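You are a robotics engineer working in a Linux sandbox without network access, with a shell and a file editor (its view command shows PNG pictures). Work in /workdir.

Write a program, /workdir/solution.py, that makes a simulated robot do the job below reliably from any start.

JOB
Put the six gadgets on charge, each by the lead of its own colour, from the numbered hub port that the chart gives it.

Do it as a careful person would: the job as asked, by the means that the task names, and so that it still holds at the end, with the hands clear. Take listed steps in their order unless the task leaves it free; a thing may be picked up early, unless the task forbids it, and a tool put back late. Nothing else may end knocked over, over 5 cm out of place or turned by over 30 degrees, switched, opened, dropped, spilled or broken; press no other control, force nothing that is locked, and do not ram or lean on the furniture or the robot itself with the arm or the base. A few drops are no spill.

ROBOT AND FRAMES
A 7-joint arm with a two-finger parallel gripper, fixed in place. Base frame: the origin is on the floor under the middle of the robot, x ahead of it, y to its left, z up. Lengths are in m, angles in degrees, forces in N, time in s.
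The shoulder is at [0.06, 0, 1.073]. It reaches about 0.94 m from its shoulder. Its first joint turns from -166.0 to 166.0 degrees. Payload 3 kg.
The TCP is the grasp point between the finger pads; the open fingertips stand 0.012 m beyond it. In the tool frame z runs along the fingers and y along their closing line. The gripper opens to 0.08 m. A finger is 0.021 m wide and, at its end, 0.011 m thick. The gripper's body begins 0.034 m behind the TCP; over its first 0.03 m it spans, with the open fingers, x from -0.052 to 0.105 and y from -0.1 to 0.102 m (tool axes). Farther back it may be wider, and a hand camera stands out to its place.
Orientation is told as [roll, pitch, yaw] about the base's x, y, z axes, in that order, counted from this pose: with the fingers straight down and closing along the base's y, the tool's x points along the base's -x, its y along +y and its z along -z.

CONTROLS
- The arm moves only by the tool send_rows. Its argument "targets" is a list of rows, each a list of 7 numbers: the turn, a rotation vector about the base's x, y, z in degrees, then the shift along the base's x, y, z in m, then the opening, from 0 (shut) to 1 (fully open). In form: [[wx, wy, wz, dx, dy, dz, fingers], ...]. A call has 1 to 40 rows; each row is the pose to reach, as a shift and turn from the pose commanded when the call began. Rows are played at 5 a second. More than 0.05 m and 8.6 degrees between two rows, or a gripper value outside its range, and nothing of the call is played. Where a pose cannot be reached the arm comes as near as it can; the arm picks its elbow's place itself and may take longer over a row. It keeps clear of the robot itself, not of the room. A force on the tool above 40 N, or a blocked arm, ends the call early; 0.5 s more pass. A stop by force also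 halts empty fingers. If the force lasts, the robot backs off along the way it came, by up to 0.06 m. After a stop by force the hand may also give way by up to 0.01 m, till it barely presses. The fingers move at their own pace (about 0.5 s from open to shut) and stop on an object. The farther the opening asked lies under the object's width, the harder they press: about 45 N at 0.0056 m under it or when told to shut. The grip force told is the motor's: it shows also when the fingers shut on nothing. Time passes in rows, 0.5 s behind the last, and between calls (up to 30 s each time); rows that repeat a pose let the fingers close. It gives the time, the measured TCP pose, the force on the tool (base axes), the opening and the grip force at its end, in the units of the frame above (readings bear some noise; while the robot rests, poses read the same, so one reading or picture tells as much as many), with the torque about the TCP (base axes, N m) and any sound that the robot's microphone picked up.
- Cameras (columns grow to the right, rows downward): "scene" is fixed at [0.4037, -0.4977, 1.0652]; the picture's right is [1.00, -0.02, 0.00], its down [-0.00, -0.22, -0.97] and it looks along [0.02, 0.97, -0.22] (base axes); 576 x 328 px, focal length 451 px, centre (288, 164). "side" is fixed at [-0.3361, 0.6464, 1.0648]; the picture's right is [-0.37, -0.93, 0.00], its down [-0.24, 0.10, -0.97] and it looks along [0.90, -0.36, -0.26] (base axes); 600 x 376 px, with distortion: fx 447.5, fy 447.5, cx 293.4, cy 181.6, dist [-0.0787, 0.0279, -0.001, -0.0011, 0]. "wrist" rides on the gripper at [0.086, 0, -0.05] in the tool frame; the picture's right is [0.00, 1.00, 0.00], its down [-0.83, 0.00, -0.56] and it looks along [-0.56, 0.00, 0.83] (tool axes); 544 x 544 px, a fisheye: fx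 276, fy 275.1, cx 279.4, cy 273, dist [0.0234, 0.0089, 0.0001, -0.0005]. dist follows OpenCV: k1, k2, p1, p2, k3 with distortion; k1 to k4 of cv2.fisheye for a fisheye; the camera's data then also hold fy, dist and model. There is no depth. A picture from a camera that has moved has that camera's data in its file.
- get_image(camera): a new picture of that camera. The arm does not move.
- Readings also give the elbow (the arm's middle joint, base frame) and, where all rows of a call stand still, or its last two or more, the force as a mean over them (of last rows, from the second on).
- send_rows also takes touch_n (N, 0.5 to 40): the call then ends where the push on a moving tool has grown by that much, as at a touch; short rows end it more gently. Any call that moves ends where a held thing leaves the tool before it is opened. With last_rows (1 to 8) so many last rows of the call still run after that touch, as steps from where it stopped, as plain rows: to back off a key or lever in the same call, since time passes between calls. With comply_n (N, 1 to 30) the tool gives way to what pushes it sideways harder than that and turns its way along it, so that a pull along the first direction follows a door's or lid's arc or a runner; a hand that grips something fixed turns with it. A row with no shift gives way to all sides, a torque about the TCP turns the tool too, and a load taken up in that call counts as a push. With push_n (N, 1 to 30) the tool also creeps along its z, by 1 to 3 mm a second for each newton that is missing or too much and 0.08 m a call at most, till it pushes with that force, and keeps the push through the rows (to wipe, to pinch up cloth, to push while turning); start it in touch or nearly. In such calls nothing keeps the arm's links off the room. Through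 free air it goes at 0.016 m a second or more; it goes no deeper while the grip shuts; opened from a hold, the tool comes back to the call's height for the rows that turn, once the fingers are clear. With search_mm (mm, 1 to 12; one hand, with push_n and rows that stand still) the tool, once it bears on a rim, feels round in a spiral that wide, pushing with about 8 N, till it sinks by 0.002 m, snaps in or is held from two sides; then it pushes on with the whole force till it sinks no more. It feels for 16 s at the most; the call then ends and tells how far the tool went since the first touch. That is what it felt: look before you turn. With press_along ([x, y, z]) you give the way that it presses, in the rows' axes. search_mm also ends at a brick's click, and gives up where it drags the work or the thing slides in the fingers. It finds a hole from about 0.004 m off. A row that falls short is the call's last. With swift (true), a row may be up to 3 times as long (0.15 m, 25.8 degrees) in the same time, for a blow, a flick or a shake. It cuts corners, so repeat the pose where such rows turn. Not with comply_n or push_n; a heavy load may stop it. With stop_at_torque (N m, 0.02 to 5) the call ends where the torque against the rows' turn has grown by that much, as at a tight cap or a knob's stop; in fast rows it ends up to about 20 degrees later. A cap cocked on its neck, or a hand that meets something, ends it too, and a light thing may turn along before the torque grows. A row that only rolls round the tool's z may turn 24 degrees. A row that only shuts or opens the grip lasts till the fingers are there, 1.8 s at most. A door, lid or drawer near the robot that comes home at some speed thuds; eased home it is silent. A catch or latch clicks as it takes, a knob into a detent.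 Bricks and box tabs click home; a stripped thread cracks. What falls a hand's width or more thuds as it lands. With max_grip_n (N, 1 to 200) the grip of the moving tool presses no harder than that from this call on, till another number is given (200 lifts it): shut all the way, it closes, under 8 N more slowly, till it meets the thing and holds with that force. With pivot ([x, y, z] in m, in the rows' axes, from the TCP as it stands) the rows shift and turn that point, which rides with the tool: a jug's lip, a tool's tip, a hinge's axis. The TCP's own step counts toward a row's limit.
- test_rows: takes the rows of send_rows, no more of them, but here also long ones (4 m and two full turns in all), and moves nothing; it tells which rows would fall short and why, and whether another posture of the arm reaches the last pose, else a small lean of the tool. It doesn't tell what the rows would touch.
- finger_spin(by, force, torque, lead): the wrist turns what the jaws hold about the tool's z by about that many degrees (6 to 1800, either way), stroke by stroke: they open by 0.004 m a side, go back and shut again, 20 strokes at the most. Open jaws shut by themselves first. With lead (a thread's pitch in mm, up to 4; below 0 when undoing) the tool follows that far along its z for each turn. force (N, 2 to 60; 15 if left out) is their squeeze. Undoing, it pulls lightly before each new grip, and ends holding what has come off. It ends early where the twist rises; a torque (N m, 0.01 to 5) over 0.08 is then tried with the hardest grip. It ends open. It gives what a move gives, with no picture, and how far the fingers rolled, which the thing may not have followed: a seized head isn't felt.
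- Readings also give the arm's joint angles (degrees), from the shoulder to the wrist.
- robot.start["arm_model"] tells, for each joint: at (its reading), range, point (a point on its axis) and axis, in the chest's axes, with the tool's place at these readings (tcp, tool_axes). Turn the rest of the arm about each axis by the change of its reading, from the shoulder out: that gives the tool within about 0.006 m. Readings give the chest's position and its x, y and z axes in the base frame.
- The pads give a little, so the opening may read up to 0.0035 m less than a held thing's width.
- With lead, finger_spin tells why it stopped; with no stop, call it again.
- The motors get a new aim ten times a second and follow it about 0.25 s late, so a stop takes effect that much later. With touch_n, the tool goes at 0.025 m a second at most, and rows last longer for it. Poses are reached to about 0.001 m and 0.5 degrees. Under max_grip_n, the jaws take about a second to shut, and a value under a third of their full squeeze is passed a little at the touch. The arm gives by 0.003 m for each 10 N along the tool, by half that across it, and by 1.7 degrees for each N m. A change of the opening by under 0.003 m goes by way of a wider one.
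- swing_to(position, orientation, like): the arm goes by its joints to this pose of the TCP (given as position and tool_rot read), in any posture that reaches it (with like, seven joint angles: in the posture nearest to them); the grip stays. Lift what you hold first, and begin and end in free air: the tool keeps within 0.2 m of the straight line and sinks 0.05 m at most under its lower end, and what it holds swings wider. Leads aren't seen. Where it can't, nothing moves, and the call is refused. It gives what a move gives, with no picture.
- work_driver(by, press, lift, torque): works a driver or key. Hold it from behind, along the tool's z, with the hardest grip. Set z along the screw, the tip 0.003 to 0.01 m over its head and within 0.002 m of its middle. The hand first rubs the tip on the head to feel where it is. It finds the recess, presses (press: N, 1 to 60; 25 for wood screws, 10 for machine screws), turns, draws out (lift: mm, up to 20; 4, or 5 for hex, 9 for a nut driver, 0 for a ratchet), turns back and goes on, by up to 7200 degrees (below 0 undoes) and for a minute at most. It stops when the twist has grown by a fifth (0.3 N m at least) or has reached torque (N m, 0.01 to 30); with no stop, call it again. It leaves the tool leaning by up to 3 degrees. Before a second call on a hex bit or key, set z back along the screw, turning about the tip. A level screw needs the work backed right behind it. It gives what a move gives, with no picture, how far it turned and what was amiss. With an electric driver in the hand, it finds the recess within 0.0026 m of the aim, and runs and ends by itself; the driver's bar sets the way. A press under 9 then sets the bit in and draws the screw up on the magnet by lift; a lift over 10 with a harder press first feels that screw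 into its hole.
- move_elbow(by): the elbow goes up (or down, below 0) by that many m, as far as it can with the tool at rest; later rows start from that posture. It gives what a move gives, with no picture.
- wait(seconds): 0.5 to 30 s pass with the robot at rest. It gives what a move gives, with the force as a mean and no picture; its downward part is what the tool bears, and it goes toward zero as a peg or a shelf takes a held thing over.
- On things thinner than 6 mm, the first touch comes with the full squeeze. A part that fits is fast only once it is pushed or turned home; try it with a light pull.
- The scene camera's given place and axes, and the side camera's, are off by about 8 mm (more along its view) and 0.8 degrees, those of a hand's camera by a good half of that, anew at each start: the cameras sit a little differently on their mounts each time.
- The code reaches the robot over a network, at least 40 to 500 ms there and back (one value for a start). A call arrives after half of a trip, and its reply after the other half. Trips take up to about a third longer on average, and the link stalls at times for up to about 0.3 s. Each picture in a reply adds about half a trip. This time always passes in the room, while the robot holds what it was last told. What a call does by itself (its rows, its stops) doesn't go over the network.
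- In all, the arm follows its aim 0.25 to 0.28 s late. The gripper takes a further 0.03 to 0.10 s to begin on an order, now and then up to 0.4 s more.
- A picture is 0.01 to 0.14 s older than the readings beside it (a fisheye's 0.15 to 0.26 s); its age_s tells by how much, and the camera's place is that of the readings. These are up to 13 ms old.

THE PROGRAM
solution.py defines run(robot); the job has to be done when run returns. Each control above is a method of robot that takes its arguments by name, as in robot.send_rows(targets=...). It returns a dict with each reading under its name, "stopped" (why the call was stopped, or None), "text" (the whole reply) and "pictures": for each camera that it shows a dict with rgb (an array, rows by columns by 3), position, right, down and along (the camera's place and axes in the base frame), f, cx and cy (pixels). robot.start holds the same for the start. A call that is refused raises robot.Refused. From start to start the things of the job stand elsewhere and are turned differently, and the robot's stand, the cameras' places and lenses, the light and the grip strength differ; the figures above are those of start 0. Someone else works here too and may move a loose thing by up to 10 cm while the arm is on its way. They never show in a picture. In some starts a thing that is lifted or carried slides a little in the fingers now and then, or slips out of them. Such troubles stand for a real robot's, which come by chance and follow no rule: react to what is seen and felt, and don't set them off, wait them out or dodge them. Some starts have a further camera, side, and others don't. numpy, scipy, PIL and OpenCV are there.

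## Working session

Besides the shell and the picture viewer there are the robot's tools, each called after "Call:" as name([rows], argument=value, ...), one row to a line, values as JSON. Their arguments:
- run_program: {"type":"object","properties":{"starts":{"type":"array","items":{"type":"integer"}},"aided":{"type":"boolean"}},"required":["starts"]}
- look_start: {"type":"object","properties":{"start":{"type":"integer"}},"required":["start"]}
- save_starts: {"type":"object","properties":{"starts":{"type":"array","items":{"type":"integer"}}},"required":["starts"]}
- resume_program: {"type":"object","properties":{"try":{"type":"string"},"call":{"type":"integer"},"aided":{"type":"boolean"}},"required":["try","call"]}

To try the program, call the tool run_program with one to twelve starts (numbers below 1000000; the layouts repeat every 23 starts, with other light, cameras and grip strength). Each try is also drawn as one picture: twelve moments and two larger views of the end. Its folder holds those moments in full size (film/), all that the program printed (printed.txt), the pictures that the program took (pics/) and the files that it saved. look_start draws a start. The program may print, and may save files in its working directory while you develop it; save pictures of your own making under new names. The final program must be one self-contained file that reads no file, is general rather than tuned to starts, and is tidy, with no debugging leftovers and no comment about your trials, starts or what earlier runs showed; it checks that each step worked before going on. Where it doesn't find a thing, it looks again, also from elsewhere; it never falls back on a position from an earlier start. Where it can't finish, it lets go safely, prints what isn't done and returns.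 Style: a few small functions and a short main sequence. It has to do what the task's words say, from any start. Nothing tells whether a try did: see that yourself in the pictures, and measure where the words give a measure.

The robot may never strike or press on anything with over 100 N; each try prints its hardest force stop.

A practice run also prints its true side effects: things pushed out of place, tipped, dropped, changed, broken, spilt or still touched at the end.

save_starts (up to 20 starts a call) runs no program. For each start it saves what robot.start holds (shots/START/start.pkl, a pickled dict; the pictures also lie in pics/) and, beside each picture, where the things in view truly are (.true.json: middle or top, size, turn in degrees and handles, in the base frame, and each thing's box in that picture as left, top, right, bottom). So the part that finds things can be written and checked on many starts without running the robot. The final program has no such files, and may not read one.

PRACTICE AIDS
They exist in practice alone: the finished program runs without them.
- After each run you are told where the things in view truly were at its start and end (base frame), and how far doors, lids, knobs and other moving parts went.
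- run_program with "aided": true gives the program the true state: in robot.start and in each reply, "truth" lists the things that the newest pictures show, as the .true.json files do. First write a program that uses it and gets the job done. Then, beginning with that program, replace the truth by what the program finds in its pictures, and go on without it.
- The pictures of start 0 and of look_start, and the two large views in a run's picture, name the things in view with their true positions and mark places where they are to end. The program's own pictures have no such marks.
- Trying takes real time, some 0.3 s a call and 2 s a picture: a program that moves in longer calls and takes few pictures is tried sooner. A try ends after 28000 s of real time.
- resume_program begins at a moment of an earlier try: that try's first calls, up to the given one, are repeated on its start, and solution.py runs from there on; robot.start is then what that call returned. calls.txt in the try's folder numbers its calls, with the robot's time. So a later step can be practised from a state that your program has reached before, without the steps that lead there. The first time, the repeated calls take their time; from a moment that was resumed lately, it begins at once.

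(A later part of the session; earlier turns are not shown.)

Call:
run_program(starts=[1001,2002,3003,4004,5005,6006,7007,8008,9009,10010,11011,12012])

```text
start 1001: the program ran to its end; ended at 1104 s after 516 calls; force stops 0; side effects: none; picture: runs/024_start1001/film.png
truly, at the start (base frame, m): charging lead middle [0.488, 0.211, 0.742]; hub plug middle [0.551, 0.299, 0.744], turned -50.0 degrees; gadget plug middle [0.584, 0.259, 0.744], turned -50.0 degrees; charging lead middle [0.321, 0.358, 0.742]; hub plug middle [0.321, 0.467, 0.744], turned -14.0 degrees; gadget plug middle [0.372, 0.453, 0.744], turned -14.0 degrees; charging lead middle [0.678, 0.01, 0.742]; hub plug middle [0.681, 0.118, 0.744], turned -16.0 degrees; gadget plug middle [0.73, 0.104, 0.744], turned -15.0 degrees; charging lead middle [0.406, 0.346, 0.742]; hub plug middle [0.45, 0.452, 0.744], turned -32.0 degrees; gadget plug middle [0.487, 0.406, 0.744], turned -33.0 degrees; charging lead middle [0.442, 0.27, 0.742]; hub plug middle [0.496, 0.359, 0.744], turned -43.0 degrees; gadget plug middle [0.533, 0.332, 0.744], turned -49.0 degrees; charging lead middle [0.639, 0.137, 0.742]
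truly, at the end (base frame, m): charging lead middle [0.534, 0.535, 0.874]; hub plug middle [0.566, 0.46, 0.778], turned 134.0 degrees; gadget plug middle [0.49, 0.628, 0.856], turned 135.0 degrees; charging lead middle [0.503, 0.567, 0.883]; hub plug middle [0.523, 0.503, 0.779], turned 135.0 degrees; gadget plug middle [0.564, 0.554, 0.901], turned -47.0 degrees; charging lead middle [0.694, 0.429, 0.856]; hub plug middle [0.651, 0.375, 0.778], turned 135.0 degrees; gadget plug middle [0.638, 0.479, 0.836], turned -45.0 degrees; charging lead middle [0.687, 0.416, 0.861]; hub plug middle [0.608, 0.417, 0.778], turned 134.0 degrees; gadget plug middle [0.712, 0.405, 0.857], turned 135.0 degrees; charging lead middle [0.758, 0.345, 0.877]; hub plug middle [0.735, 0.29, 0.778], turned 135.0 degrees; gadget plug middle [0.787, 0.33, 0.851], turned -45.0 degrees; charging lead middle [0.775, 0.289, 0.885]

start 2002: the program ran to its end; ended at 1039 s after 614 calls; force stops 0; side effects: none; picture: runs/024_start2002/film.png
truly, at the start (base frame, m): charging lead middle [0.409, 0.28, 0.742]; hub plug middle [0.482, 0.361, 0.744], turned -57.0 degrees; gadget plug middle [0.51, 0.317, 0.744], turned -57.0 degrees; charging lead middle [0.133, 0.487, 0.742]; hub plug middle [0.213, 0.56, 0.744], turned -62.0 degrees; gadget plug middle [0.237, 0.514, 0.744], turned -62.0 degrees; charging lead middle [0.535, 0.115, 0.743]; hub plug middle [0.631, 0.169, 0.744], turned -69.0 degrees; gadget plug middle [0.639, 0.119, 0.744], turned -74.0 degrees; charging lead middle [0.285, 0.285, 0.743]; hub plug middle [0.324, 0.386, 0.744], turned -34.0 degrees; gadget plug middle [0.366, 0.356, 0.744], turned -35.0 degrees; charging lead middle [0.345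, 0.317, 0.742]; hub plug middle [0.383, 0.418, 0.744], turned -35.0 degrees; gadget plug middle [0.426, 0.388, 0.744], turned -35.0 degrees; charging lead middle [0.515, 0.126, 0.744]
truly, at the end (base frame, m): charging lead middle [0.42, 0.609, 0.856]; hub plug middle [0.46, 0.495, 0.777], turned 136.0 degrees; gadget plug middle [0.384, 0.663, 0.856], turned 135.0 degrees; charging lead middle [0.429, 0.618, 0.866]; hub plug middle [0.417, 0.537, 0.778], turned 136.0 degrees; gadget plug middle [0.458, 0.588, 0.901], turned 135.0 degrees; charging lead middle [0.514, 0.493, 0.822]; hub plug middle [0.545, 0.41, 0.777], turned 135.0 degrees; gadget plug middle [0.532, 0.514, 0.836], turned 135.0 degrees; charging lead middle [0.579, 0.472, 0.872]; hub plug middle [0.502, 0.452, 0.778], turned 135.0 degrees; gadget plug middle [0.607, 0.439, 0.856], turned -45.0 degrees; charging lead middle [0.647, 0.362, 0.887]; hub plug middle [0.629, 0.325, 0.778], turned 135.0 degrees; gadget plug middle [0.68, 0.366, 0.851], turned -45.0 degrees; charging lead middle [0.672, 0.337, 0.864]

start 3003: the program ran to its end; ended at 1132 s after 558 calls; force stops 0; side effects: none; picture: runs/024_start3003/film.png
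truly, at the start (base frame, m): charging lead middle [0.415, 0.253, 0.742]; hub plug middle [0.49, 0.331, 0.744], turned -58.0 degrees; gadget plug middle [0.517, 0.286, 0.744], turned -58.0 degrees; charging lead middle [0.199, 0.41, 0.743]; hub plug middle [0.224, 0.522, 0.744], turned -23.0 degrees; gadget plug middle [0.254, 0.49, 0.744], turned -16.0 degrees; charging lead middle [0.51, 0.14, 0.742]; hub plug middle [0.61, 0.181, 0.744], turned -81.0 degrees; gadget plug middle [0.617, 0.13, 0.744], turned -81.0 degrees; charging lead middle [0.237, 0.365, 0.743]; hub plug middle [0.303, 0.443, 0.744], turned -56.0 degrees; gadget plug middle [0.339, 0.411, 0.744], turned -53.0 degrees; charging lead middle [0.36, 0.299, 0.742]; hub plug middle [0.414, 0.393, 0.744], turned -45.0 degrees; gadget plug middle [0.451, 0.356, 0.744], turned -45.0 degrees; charging lead middle [0.432, 0.141, 0.743]
truly, at the end (base frame, m): charging lead middle [0.439, 0.561, 0.883]; hub plug middle [0.46, 0.495, 0.778], turned 134.0 degrees; gadget plug middle [0.383, 0.663, 0.856], turned -45.0 degrees; charging lead middle [0.434, 0.62, 0.87]; hub plug middle [0.417, 0.537, 0.778], turned 135.0 degrees; gadget plug middle [0.458, 0.589, 0.901], turned 134.0 degrees; charging lead middle [0.503, 0.495, 0.817]; hub plug middle [0.544, 0.41, 0.778], turned 136.0 degrees; gadget plug middle [0.533, 0.514, 0.837], turned 135.0 degrees; charging lead middle [0.554, 0.497, 0.859]; hub plug middle [0.502, 0.453, 0.778], turned 135.0 degrees; gadget plug middle [0.606, 0.44, 0.856], turned 135.0 degrees; charging lead middle [0.621, 0.388, 0.85]; hub plug middle [0.63, 0.325, 0.778], turned 135.0 degrees; gadget plug middle [0.681, 0.366, 0.851], turned 135.0 degrees; charging lead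 middle [0.676, 0.343, 0.874]

start 4004: the program ran to its end; ended at 1005 s after 526 calls; force stops 0; side effects: none; picture: runs/024_start4004/film.png
truly, at the start (base frame, m): charging lead middle [0.43, 0.207, 0.742]; hub plug middle [0.509, 0.281, 0.744], turned -61.0 degrees; gadget plug middle [0.534, 0.235, 0.744], turned -61.0 degrees; charging lead middle [0.156, 0.471, 0.742]; hub plug middle [0.256, 0.513, 0.744], turned -81.0 degrees; gadget plug middle [0.263, 0.461, 0.744], turned -81.0 degrees; charging lead middle [0.604, 0.109, 0.742]; hub plug middle [0.666, 0.197, 0.744], turned -49.0 degrees; gadget plug middle [0.699, 0.157, 0.744], turned -49.0 degrees; charging lead middle [0.252, 0.34, 0.742]; hub plug middle [0.312, 0.443, 0.744], turned -34.0 degrees; gadget plug middle [0.329, 0.392, 0.744], turned -34.0 degrees; charging lead middle [0.355, 0.298, 0.742]; hub plug middle [0.432, 0.371, 0.744], turned -59.0 degrees; gadget plug middle [0.458, 0.329, 0.744], turned -65.0 degrees; charging lead middle [0.504, 0.081, 0.742]
truly, at the end (base frame, m): charging lead middle [0.457, 0.574, 0.854]; hub plug middle [0.495, 0.46, 0.778], turned 136.0 degrees; gadget plug middle [0.419, 0.628, 0.856], turned 135.0 degrees; charging lead middle [0.467, 0.584, 0.864]; hub plug middle [0.452, 0.502, 0.778], turned 136.0 degrees; gadget plug middle [0.493, 0.553, 0.901], turned 135.0 degrees; charging lead middle [0.557, 0.447, 0.839]; hub plug middle [0.579, 0.375, 0.778], turned 135.0 degrees; gadget plug middle [0.568, 0.479, 0.836], turned -45.0 degrees; charging lead middle [0.573, 0.457, 0.872]; hub plug middle [0.538, 0.417, 0.778], turned 136.0 degrees; gadget plug middle [0.641, 0.405, 0.856], turned 136.0 degrees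; charging lead middle [0.652, 0.352, 0.844]; hub plug middle [0.664, 0.29, 0.778], turned 135.0 degrees; gadget plug middle [0.716, 0.33, 0.851], turned 136.0 degrees; charging lead middle [0.703, 0.299, 0.899]

start 5005: the program ran to its end; ended at 1039 s after 526 calls; force stops 0; side effects: none; picture: runs/024_start5005/film.png
truly, at the start (base frame, m): charging lead middle [0.506, 0.199, 0.742]; hub plug middle [0.551, 0.297, 0.744], turned -39.0 degrees; gadget plug middle [0.592, 0.264, 0.744], turned -39.0 degrees; charging lead middle [0.27, 0.422, 0.743]; hub plug middle [0.337, 0.514, 0.744], turned -44.0 degrees; gadget plug middle [0.351, 0.476, 0.744], turned -36.0 degrees; charging lead middle [0.576, -0.032, 0.741]; hub plug middle [0.616, 0.068, 0.744], turned -36.0 degrees; gadget plug middle [0.658, 0.037, 0.744], turned -36.0 degrees; charging lead middle [0.318, 0.383, 0.743]; hub plug middle [0.407, 0.445, 0.744], turned -68.0 degrees; gadget plug middle [0.425, 0.396, 0.744], turned -69.0 degrees; charging lead middle [0.397, 0.233, 0.742]; hub plug middle [0.433, 0.335, 0.744], turned -33.0 degrees; gadget plug middle [0.476, 0.306, 0.744], turned -33.0 degrees; charging lead middle [0.438, 0.097, 0.74]
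truly, at the end (base frame, m): charging lead middle [0.506, 0.491, 0.89]; hub plug middle [0.53, 0.424, 0.778], turned 134.0 degrees; gadget plug middle [0.454, 0.592, 0.856], turned -45.0 degrees; charging lead middle [0.501, 0.549, 0.869]; hub plug middle [0.488, 0.467, 0.778], turned 136.0 degrees; gadget plug middle [0.528, 0.518, 0.902], turned 136.0 degrees; charging lead middle [0.653, 0.383, 0.88]; hub plug middle [0.615, 0.339, 0.778], turned 135.0 degrees; gadget plug middle [0.603, 0.443, 0.836], turned -45.0 degrees; charging lead middle [0.625, 0.425, 0.86]; hub plug middle [0.573, 0.382, 0.778], turned 135.0 degrees; gadget plug middle [0.677, 0.369, 0.856], turned 136.0 degrees; charging lead middle [0.718, 0.305, 0.883]; hub plug middle [0.7, 0.254, 0.778], turned 135.0 degrees; gadget plug middle [0.751, 0.295, 0.851], turned -45.0 degrees; charging lead middle [0.752, 0.262, 0.874]

start 6006: the program ran to its end; ended at 1126 s after 536 calls; force stops 0; side effects: none; picture: runs/024_start6006/film.png
truly, at the start (base frame, m): charging lead middle [0.478, 0.214, 0.742]; hub plug middle [0.485, 0.322, 0.744], turned -18.0 degrees; gadget plug middle [0.535, 0.305, 0.744], turned -18.0 degrees; charging lead middle [0.3, 0.363, 0.745]; hub plug middle [0.311, 0.474, 0.744], turned -16.0 degrees; gadget plug middle [0.359, 0.45, 0.744], turned -20.0 degrees; charging lead middle [0.677, 0.095, 0.742]; hub plug middle [0.738, 0.184, 0.744], turned -48.0 degrees; gadget plug middle [0.772, 0.145, 0.744], turned -48.0 degrees; charging lead middle [0.335, 0.356, 0.743]; hub plug middle [0.421, 0.42, 0.744], turned -70.0 degrees; gadget plug middle [0.442, 0.372, 0.744], turned -66.0 degrees; charging lead middle [0.5, 0.279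, 0.746]; hub plug middle [0.561, 0.368, 0.744], turned -51.0 degrees; gadget plug middle [0.593, 0.327, 0.744], turned -51.0 degrees; charging lead middle [0.532, 0.118, 0.742]
truly, at the end (base frame, m): charging lead middle [0.525, 0.541, 0.836]; hub plug middle [0.565, 0.459, 0.778], turned 135.0 degrees; gadget plug middle [0.489, 0.627, 0.856], turned 135.0 degrees; charging lead middle [0.499, 0.576, 0.885]; hub plug middle [0.522, 0.503, 0.779], turned 135.0 degrees; gadget plug middle [0.564, 0.554, 0.902], turned -45.0 degrees; charging lead middle [0.615, 0.41, 0.817]; hub plug middle [0.65, 0.374, 0.778], turned 135.0 degrees; gadget plug middle [0.638, 0.479, 0.836], turned -46.0 degrees; charging lead middle [0.683, 0.4, 0.83]; hub plug middle [0.608, 0.417, 0.777], turned 133.0 degrees; gadget plug middle [0.713, 0.405, 0.856], turned 134.0 degrees; charging lead middle [0.771, 0.348, 0.867]; hub plug middle [0.735, 0.29, 0.778], turned 135.0 degrees; gadget plug middle [0.787, 0.33, 0.852], turned -45.0 degrees; charging lead middle [0.785, 0.297, 0.877]

start 7007: the program ran to its end; ended at 839 s after 495 calls; force stops 0; side effects: none; picture: runs/024_start7007/film.png
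truly, at the start (base frame, m): charging lead middle [0.447, 0.232, 0.742]; hub plug middle [0.496, 0.329, 0.744], turned -41.0 degrees; gadget plug middle [0.535, 0.295, 0.744], turned -41.0 degrees; charging lead middle [0.214, 0.378, 0.741]; hub plug middle [0.256, 0.475, 0.744], turned -38.0 degrees; gadget plug middle [0.285, 0.457, 0.744], turned -30.0 degrees; charging lead middle [0.668, 0.155, 0.742]; hub plug middle [0.744, 0.232, 0.744], turned -59.0 degrees; gadget plug middle [0.771, 0.187, 0.744], turned -59.0 degrees; charging lead middle [0.301, 0.395, 0.742]; hub plug middle [0.384, 0.464, 0.744], turned -63.0 degrees; gadget plug middle [0.406, 0.417, 0.744], turned -64.0 degrees; charging lead middle [0.388, 0.355, 0.742]; hub plug middle [0.453, 0.444, 0.744], turned -55.0 degrees; gadget plug middle [0.482, 0.401, 0.744], turned -55.0 degrees; charging lead middle [0.555, 0.197, 0.742]
truly, at the end (base frame, m): charging lead middle [0.516, 0.567, 0.885]; hub plug middle [0.53, 0.494, 0.778], turned 135.0 degrees; gadget plug middle [0.454, 0.663, 0.856], turned -45.0 degrees; charging lead middle [0.5, 0.617, 0.869]; hub plug middle [0.488, 0.537, 0.778], turned 135.0 degrees; gadget plug middle [0.528, 0.588, 0.901], turned 136.0 degrees; charging lead middle [0.648, 0.488, 0.864]; hub plug middle [0.615, 0.41, 0.778], turned 134.0 degrees; gadget plug middle [0.603, 0.514, 0.836], turned -45.0 degrees; charging lead middle [0.609, 0.492, 0.875]; hub plug middle [0.573, 0.452, 0.778], turned 135.0 degrees; gadget plug middle [0.677, 0.44, 0.856], turned 135.0 degrees; charging lead middle [0.707, 0.33, 0.82]; hub plug middle [0.7, 0.325, 0.778], turned 136.0 degrees; gadget plug middle [0.752, 0.366, 0.851], turned 136.0 degrees; charging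 lead middle [0.724, 0.299, 0.881]

start 8008: the program ran to its end; ended at 861 s after 485 calls; force stops 1, the hardest at 40 N; side effects: none; picture: runs/024_start8008/film.png
truly, at the start (base frame, m): charging lead middle [0.512, 0.264, 0.742]; hub plug middle [0.545, 0.367, 0.744], turned -32.0 degrees; gadget plug middle [0.589, 0.339, 0.744], turned -32.0 degrees; charging lead middle [0.301, 0.388, 0.742]; hub plug middle [0.393, 0.445, 0.744], turned -72.0 degrees; gadget plug middle [0.408, 0.396, 0.744], turned -72.0 degrees; charging lead middle [0.663, 0.097, 0.743]; hub plug middle [0.732, 0.182, 0.744], turned -51.0 degrees; gadget plug middle [0.76, 0.139, 0.744], turned -54.0 degrees; charging lead middle [0.373, 0.404, 0.746]; hub plug middle [0.417, 0.502, 0.744], turned -41.0 degrees; gadget plug middle [0.456, 0.467, 0.744], turned -41.0 degrees; charging lead middle [0.409, 0.351, 0.742]; hub plug middle [0.484, 0.43, 0.744], turned -58.0 degrees; gadget plug middle [0.511, 0.385, 0.744], turned -58.0 degrees; charging lead middle [0.636, 0.131, 0.743]
truly, at the end (base frame, m): charging lead middle [0.51, 0.571, 0.884]; hub plug middle [0.53, 0.495, 0.778], turned 134.0 degrees; gadget plug middle [0.455, 0.663, 0.856], turned -45.0 degrees; charging lead middle [0.511, 0.621, 0.871]; hub plug middle [0.488, 0.537, 0.778], turned 136.0 degrees; gadget plug middle [0.528, 0.588, 0.901], turned 135.0 degrees; charging lead middle [0.658, 0.459, 0.864]; hub plug middle [0.615, 0.41, 0.778], turned 135.0 degrees; gadget plug middle [0.603, 0.514, 0.836], turned -45.0 degrees; charging lead middle [0.606, 0.489, 0.864]; hub plug middle [0.573, 0.453, 0.778], turned 135.0 degrees; gadget plug middle [0.677, 0.44,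 0.856], turned 134.0 degrees; charging lead middle [0.695, 0.386, 0.848]; hub plug middle [0.7, 0.325, 0.778], turned 135.0 degrees; gadget plug middle [0.751, 0.366, 0.851], turned 134.0 degrees; charging lead middle [0.751, 0.336, 0.881]

start 9009: the program ran to its end; ended at 2732 s after 1263 calls; force stops 1, the hardest at 40 N; side effects: none; picture: runs/024_start9009/film.png
truly, at the start (base frame, m): charging lead middle [0.495, 0.228, 0.742]; hub plug middle [0.534, 0.329, 0.744], turned -35.0 degrees; gadget plug middle [0.577, 0.298, 0.744], turned -35.0 degrees; charging lead middle [0.226, 0.559, 0.742]; hub plug middle [0.324, 0.607, 0.744], turned -78.0 degrees; gadget plug middle [0.334, 0.556, 0.744], turned -78.0 degrees; charging lead middle [0.688, 0.163, 0.742]; hub plug middle [0.752, 0.251, 0.744], turned -50.0 degrees; gadget plug middle [0.784, 0.21, 0.744], turned -51.0 degrees; charging lead middle [0.34, 0.322, 0.743]; hub plug middle [0.38, 0.428, 0.744], turned -33.0 degrees; gadget plug middle [0.412, 0.391, 0.744], turned -24.0 degrees; charging lead middle [0.416, 0.317, 0.744]; hub plug middle [0.478, 0.404, 0.744], turned -50.0 degrees; gadget plug middle [0.514, 0.365, 0.744], turned -52.0 degrees; charging lead middle [0.61, 0.173, 0.742]
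truly, at the end (base frame, m): charging lead middle [0.509, 0.565, 0.89]; hub plug middle [0.53, 0.495, 0.778], turned 134.0 degrees; gadget plug middle [0.454, 0.663, 0.856], turned -45.0 degrees; charging lead middle [0.35, 0.534, 0.761]; hub plug middle [0.488, 0.538, 0.778], turned 134.0 degrees; gadget plug middle [0.179, 0.487, 0.747], turned -54.0 degrees; charging lead middle [0.648, 0.489, 0.863]; hub plug middle [0.615, 0.41, 0.778], turned 134.0 degrees; gadget plug middle [0.603, 0.514, 0.836], turned -46.0 degrees; charging lead middle [0.585, 0.453, 0.856]; hub plug middle [0.573, 0.453, 0.778], turned -45.0 degrees; gadget plug middle [0.678, 0.44, 0.856], turned 136.0 degrees; charging lead middle [0.696, 0.377, 0.836]; hub plug middle [0.7, 0.325, 0.778], turned 136.0 degrees; gadget plug middle [0.751, 0.366, 0.851], turned 136.0 degrees; charging lead middle [0.749, 0.333, 0.867]

start 10010: the program ran to its end; ended at 907 s after 527 calls; force stops 0; side effects: none; picture: runs/024_start10010/film.png
truly, at the start (base frame, m): charging lead middle [0.549, 0.151, 0.742]; hub plug middle [0.591, 0.25, 0.744], turned -37.0 degrees; gadget plug middle [0.632, 0.219, 0.744], turned -37.0 degrees; charging lead middle [0.248, 0.38, 0.742]; hub plug middle [0.34, 0.437, 0.744], turned -72.0 degrees; gadget plug middle [0.355, 0.388, 0.744], turned -72.0 degrees; charging lead middle [0.804, 0.025, 0.742]; hub plug middle [0.834, 0.129, 0.744], turned -30.0 degrees; gadget plug middle [0.878, 0.102, 0.744], turned -30.0 degrees; charging lead middle [0.391, 0.368, 0.742]; hub plug middle [0.477, 0.436, 0.744], turned -69.0 degrees; gadget plug middle [0.495, 0.387, 0.744], turned -69.0 degrees; charging lead middle [0.474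, 0.23, 0.742]; hub plug middle [0.512, 0.332, 0.744], turned -34.0 degrees; gadget plug middle [0.554, 0.302, 0.744], turned -34.0 degrees; charging lead middle [0.625, 0.082, 0.742]
truly, at the end (base frame, m): charging lead middle [0.561, 0.502, 0.838]; hub plug middle [0.601, 0.424, 0.778], turned 135.0 degrees; gadget plug middle [0.526, 0.593, 0.856], turned 134.0 degrees; charging lead middle [0.573, 0.548, 0.869]; hub plug middle [0.559, 0.467, 0.777], turned 136.0 degrees; gadget plug middle [0.6, 0.518, 0.903], turned 135.0 degrees; charging lead middle [0.65, 0.371, 0.816]; hub plug middle [0.686, 0.339, 0.778], turned 135.0 degrees; gadget plug middle [0.674, 0.444, 0.836], turned -47.0 degrees; charging lead middle [0.683, 0.424, 0.873]; hub plug middle [0.644, 0.382, 0.778], turned 135.0 degrees; gadget plug middle [0.748, 0.369, 0.856], turned 135.0 degrees; charging lead middle [0.805, 0.313, 0.869]; hub plug middle [0.771, 0.254, 0.778], turned 135.0 degrees; gadget plug middle [0.822, 0.295, 0.851], turned -45.0 degrees; charging lead middle [0.824, 0.265, 0.877]

start 11011: the program ran to its end; ended at 988 s after 554 calls; force stops 1, the hardest at 40 N; side effects: none; picture: runs/024_start11011/film.png
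truly, at the start (base frame, m): charging lead middle [0.481, 0.173, 0.742]; hub plug middle [0.531, 0.269, 0.744], turned -41.0 degrees; gadget plug middle [0.569, 0.234, 0.744], turned -41.0 degrees; charging lead middle [0.2, 0.397, 0.742]; hub plug middle [0.294, 0.451, 0.744], turned -74.0 degrees; gadget plug middle [0.308, 0.401, 0.744], turned -74.0 degrees; charging lead middle [0.611, -0.013, 0.742]; hub plug middle [0.664, 0.084, 0.744], turned -40.0 degrees; gadget plug middle [0.697, 0.045, 0.744], turned -45.0 degrees; charging lead middle [0.379, 0.299, 0.742]; hub plug middle [0.402, 0.405, 0.744], turned -26.0 degrees; gadget plug middle [0.448, 0.382, 0.744], turned -26.0 degrees; charging lead middle [0.441, 0.235, 0.742]; hub plug middle [0.473, 0.338, 0.744], turned -31.0 degrees; gadget plug middle [0.517, 0.311, 0.744], turned -31.0 degrees; charging lead middle [0.576, 0.097, 0.742]
truly, at the end (base frame, m): charging lead middle [0.512, 0.5, 0.884]; hub plug middle [0.53, 0.424, 0.778], turned 134.0 degrees; gadget plug middle [0.454, 0.592, 0.856], turned -45.0 degrees; charging lead middle [0.501, 0.548, 0.869]; hub plug middle [0.488, 0.467, 0.778], turned 135.0 degrees; gadget plug middle [0.529, 0.518, 0.901], turned 136.0 degrees; charging lead middle [0.655, 0.406, 0.872]; hub plug middle [0.615, 0.339, 0.778], turned 135.0 degrees; gadget plug middle [0.603, 0.443, 0.836], turned -46.0 degrees; charging lead middle [0.606, 0.357, 0.899]; hub plug middle [0.572, 0.382, 0.778], turned 135.0 degrees; gadget plug middle [0.677, 0.369, 0.856], turned -45.0 degrees; charging lead middle [0.716, 0.307, 0.886]; hub plug middle [0.7, 0.255, 0.778], turned 134.0 degrees; gadget plug middle [0.751, 0.295, 0.851], turned -45.0 degrees; charging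 lead middle [0.749, 0.262, 0.88]

start 12012: the program ran to its end; ended at 1276 s after 587 calls; force stops 0; side effects: none; picture: runs/024_start12012/film.png
truly, at the start (base frame, m): charging lead middle [0.465, 0.35, 0.743]; hub plug middle [0.507, 0.458, 0.744], turned -32.0 degrees; gadget plug middle [0.535, 0.417, 0.744], turned -28.0 degrees; charging lead middle [0.302, 0.634, 0.742]; hub plug middle [0.327, 0.74, 0.744], turned -27.0 degrees; gadget plug middle [0.373, 0.715, 0.744], turned -27.0 degrees; charging lead middle [0.611, 0.194, 0.742]; hub plug middle [0.669, 0.286, 0.744], turned -46.0 degrees; gadget plug middle [0.704, 0.248, 0.744], turned -46.0 degrees; charging lead middle [0.258, 0.449, 0.742]; hub plug middle [0.319, 0.538, 0.744], turned -48.0 degrees; gadget plug middle [0.353, 0.498, 0.744], turned -48.0 degrees; charging lead middle [0.356, 0.457, 0.742]; hub plug middle [0.424, 0.544, 0.744], turned -55.0 degrees; gadget plug middle [0.453, 0.501, 0.744], turned -55.0 degrees; charging lead middle [0.485, 0.296, 0.743]
truly, at the end (base frame, m): charging lead middle [0.469, 0.672, 0.828]; hub plug middle [0.495, 0.601, 0.778], turned -46.0 degrees; gadget plug middle [0.419, 0.769, 0.856], turned 135.0 degrees; charging lead middle [0.475, 0.728, 0.868]; hub plug middle [0.453, 0.643, 0.778], turned 135.0 degrees; gadget plug middle [0.493, 0.695, 0.901], turned 136.0 degrees; charging lead middle [0.611, 0.599, 0.865]; hub plug middle [0.58, 0.516, 0.778], turned 135.0 degrees; gadget plug middle [0.567, 0.621, 0.836], turned -46.0 degrees; charging lead middle [0.575, 0.6, 0.873]; hub plug middle [0.537, 0.559, 0.778], turned 135.0 degrees; gadget plug middle [0.641, 0.546, 0.856], turned 136.0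 degrees; charging lead middle [0.655, 0.492, 0.845]; hub plug middle [0.665, 0.431, 0.778], turned 135.0 degrees; gadget plug middle [0.716, 0.471, 0.851], turned 134.0 degrees; charging lead middle [0.679, 0.449, 0.9]
```

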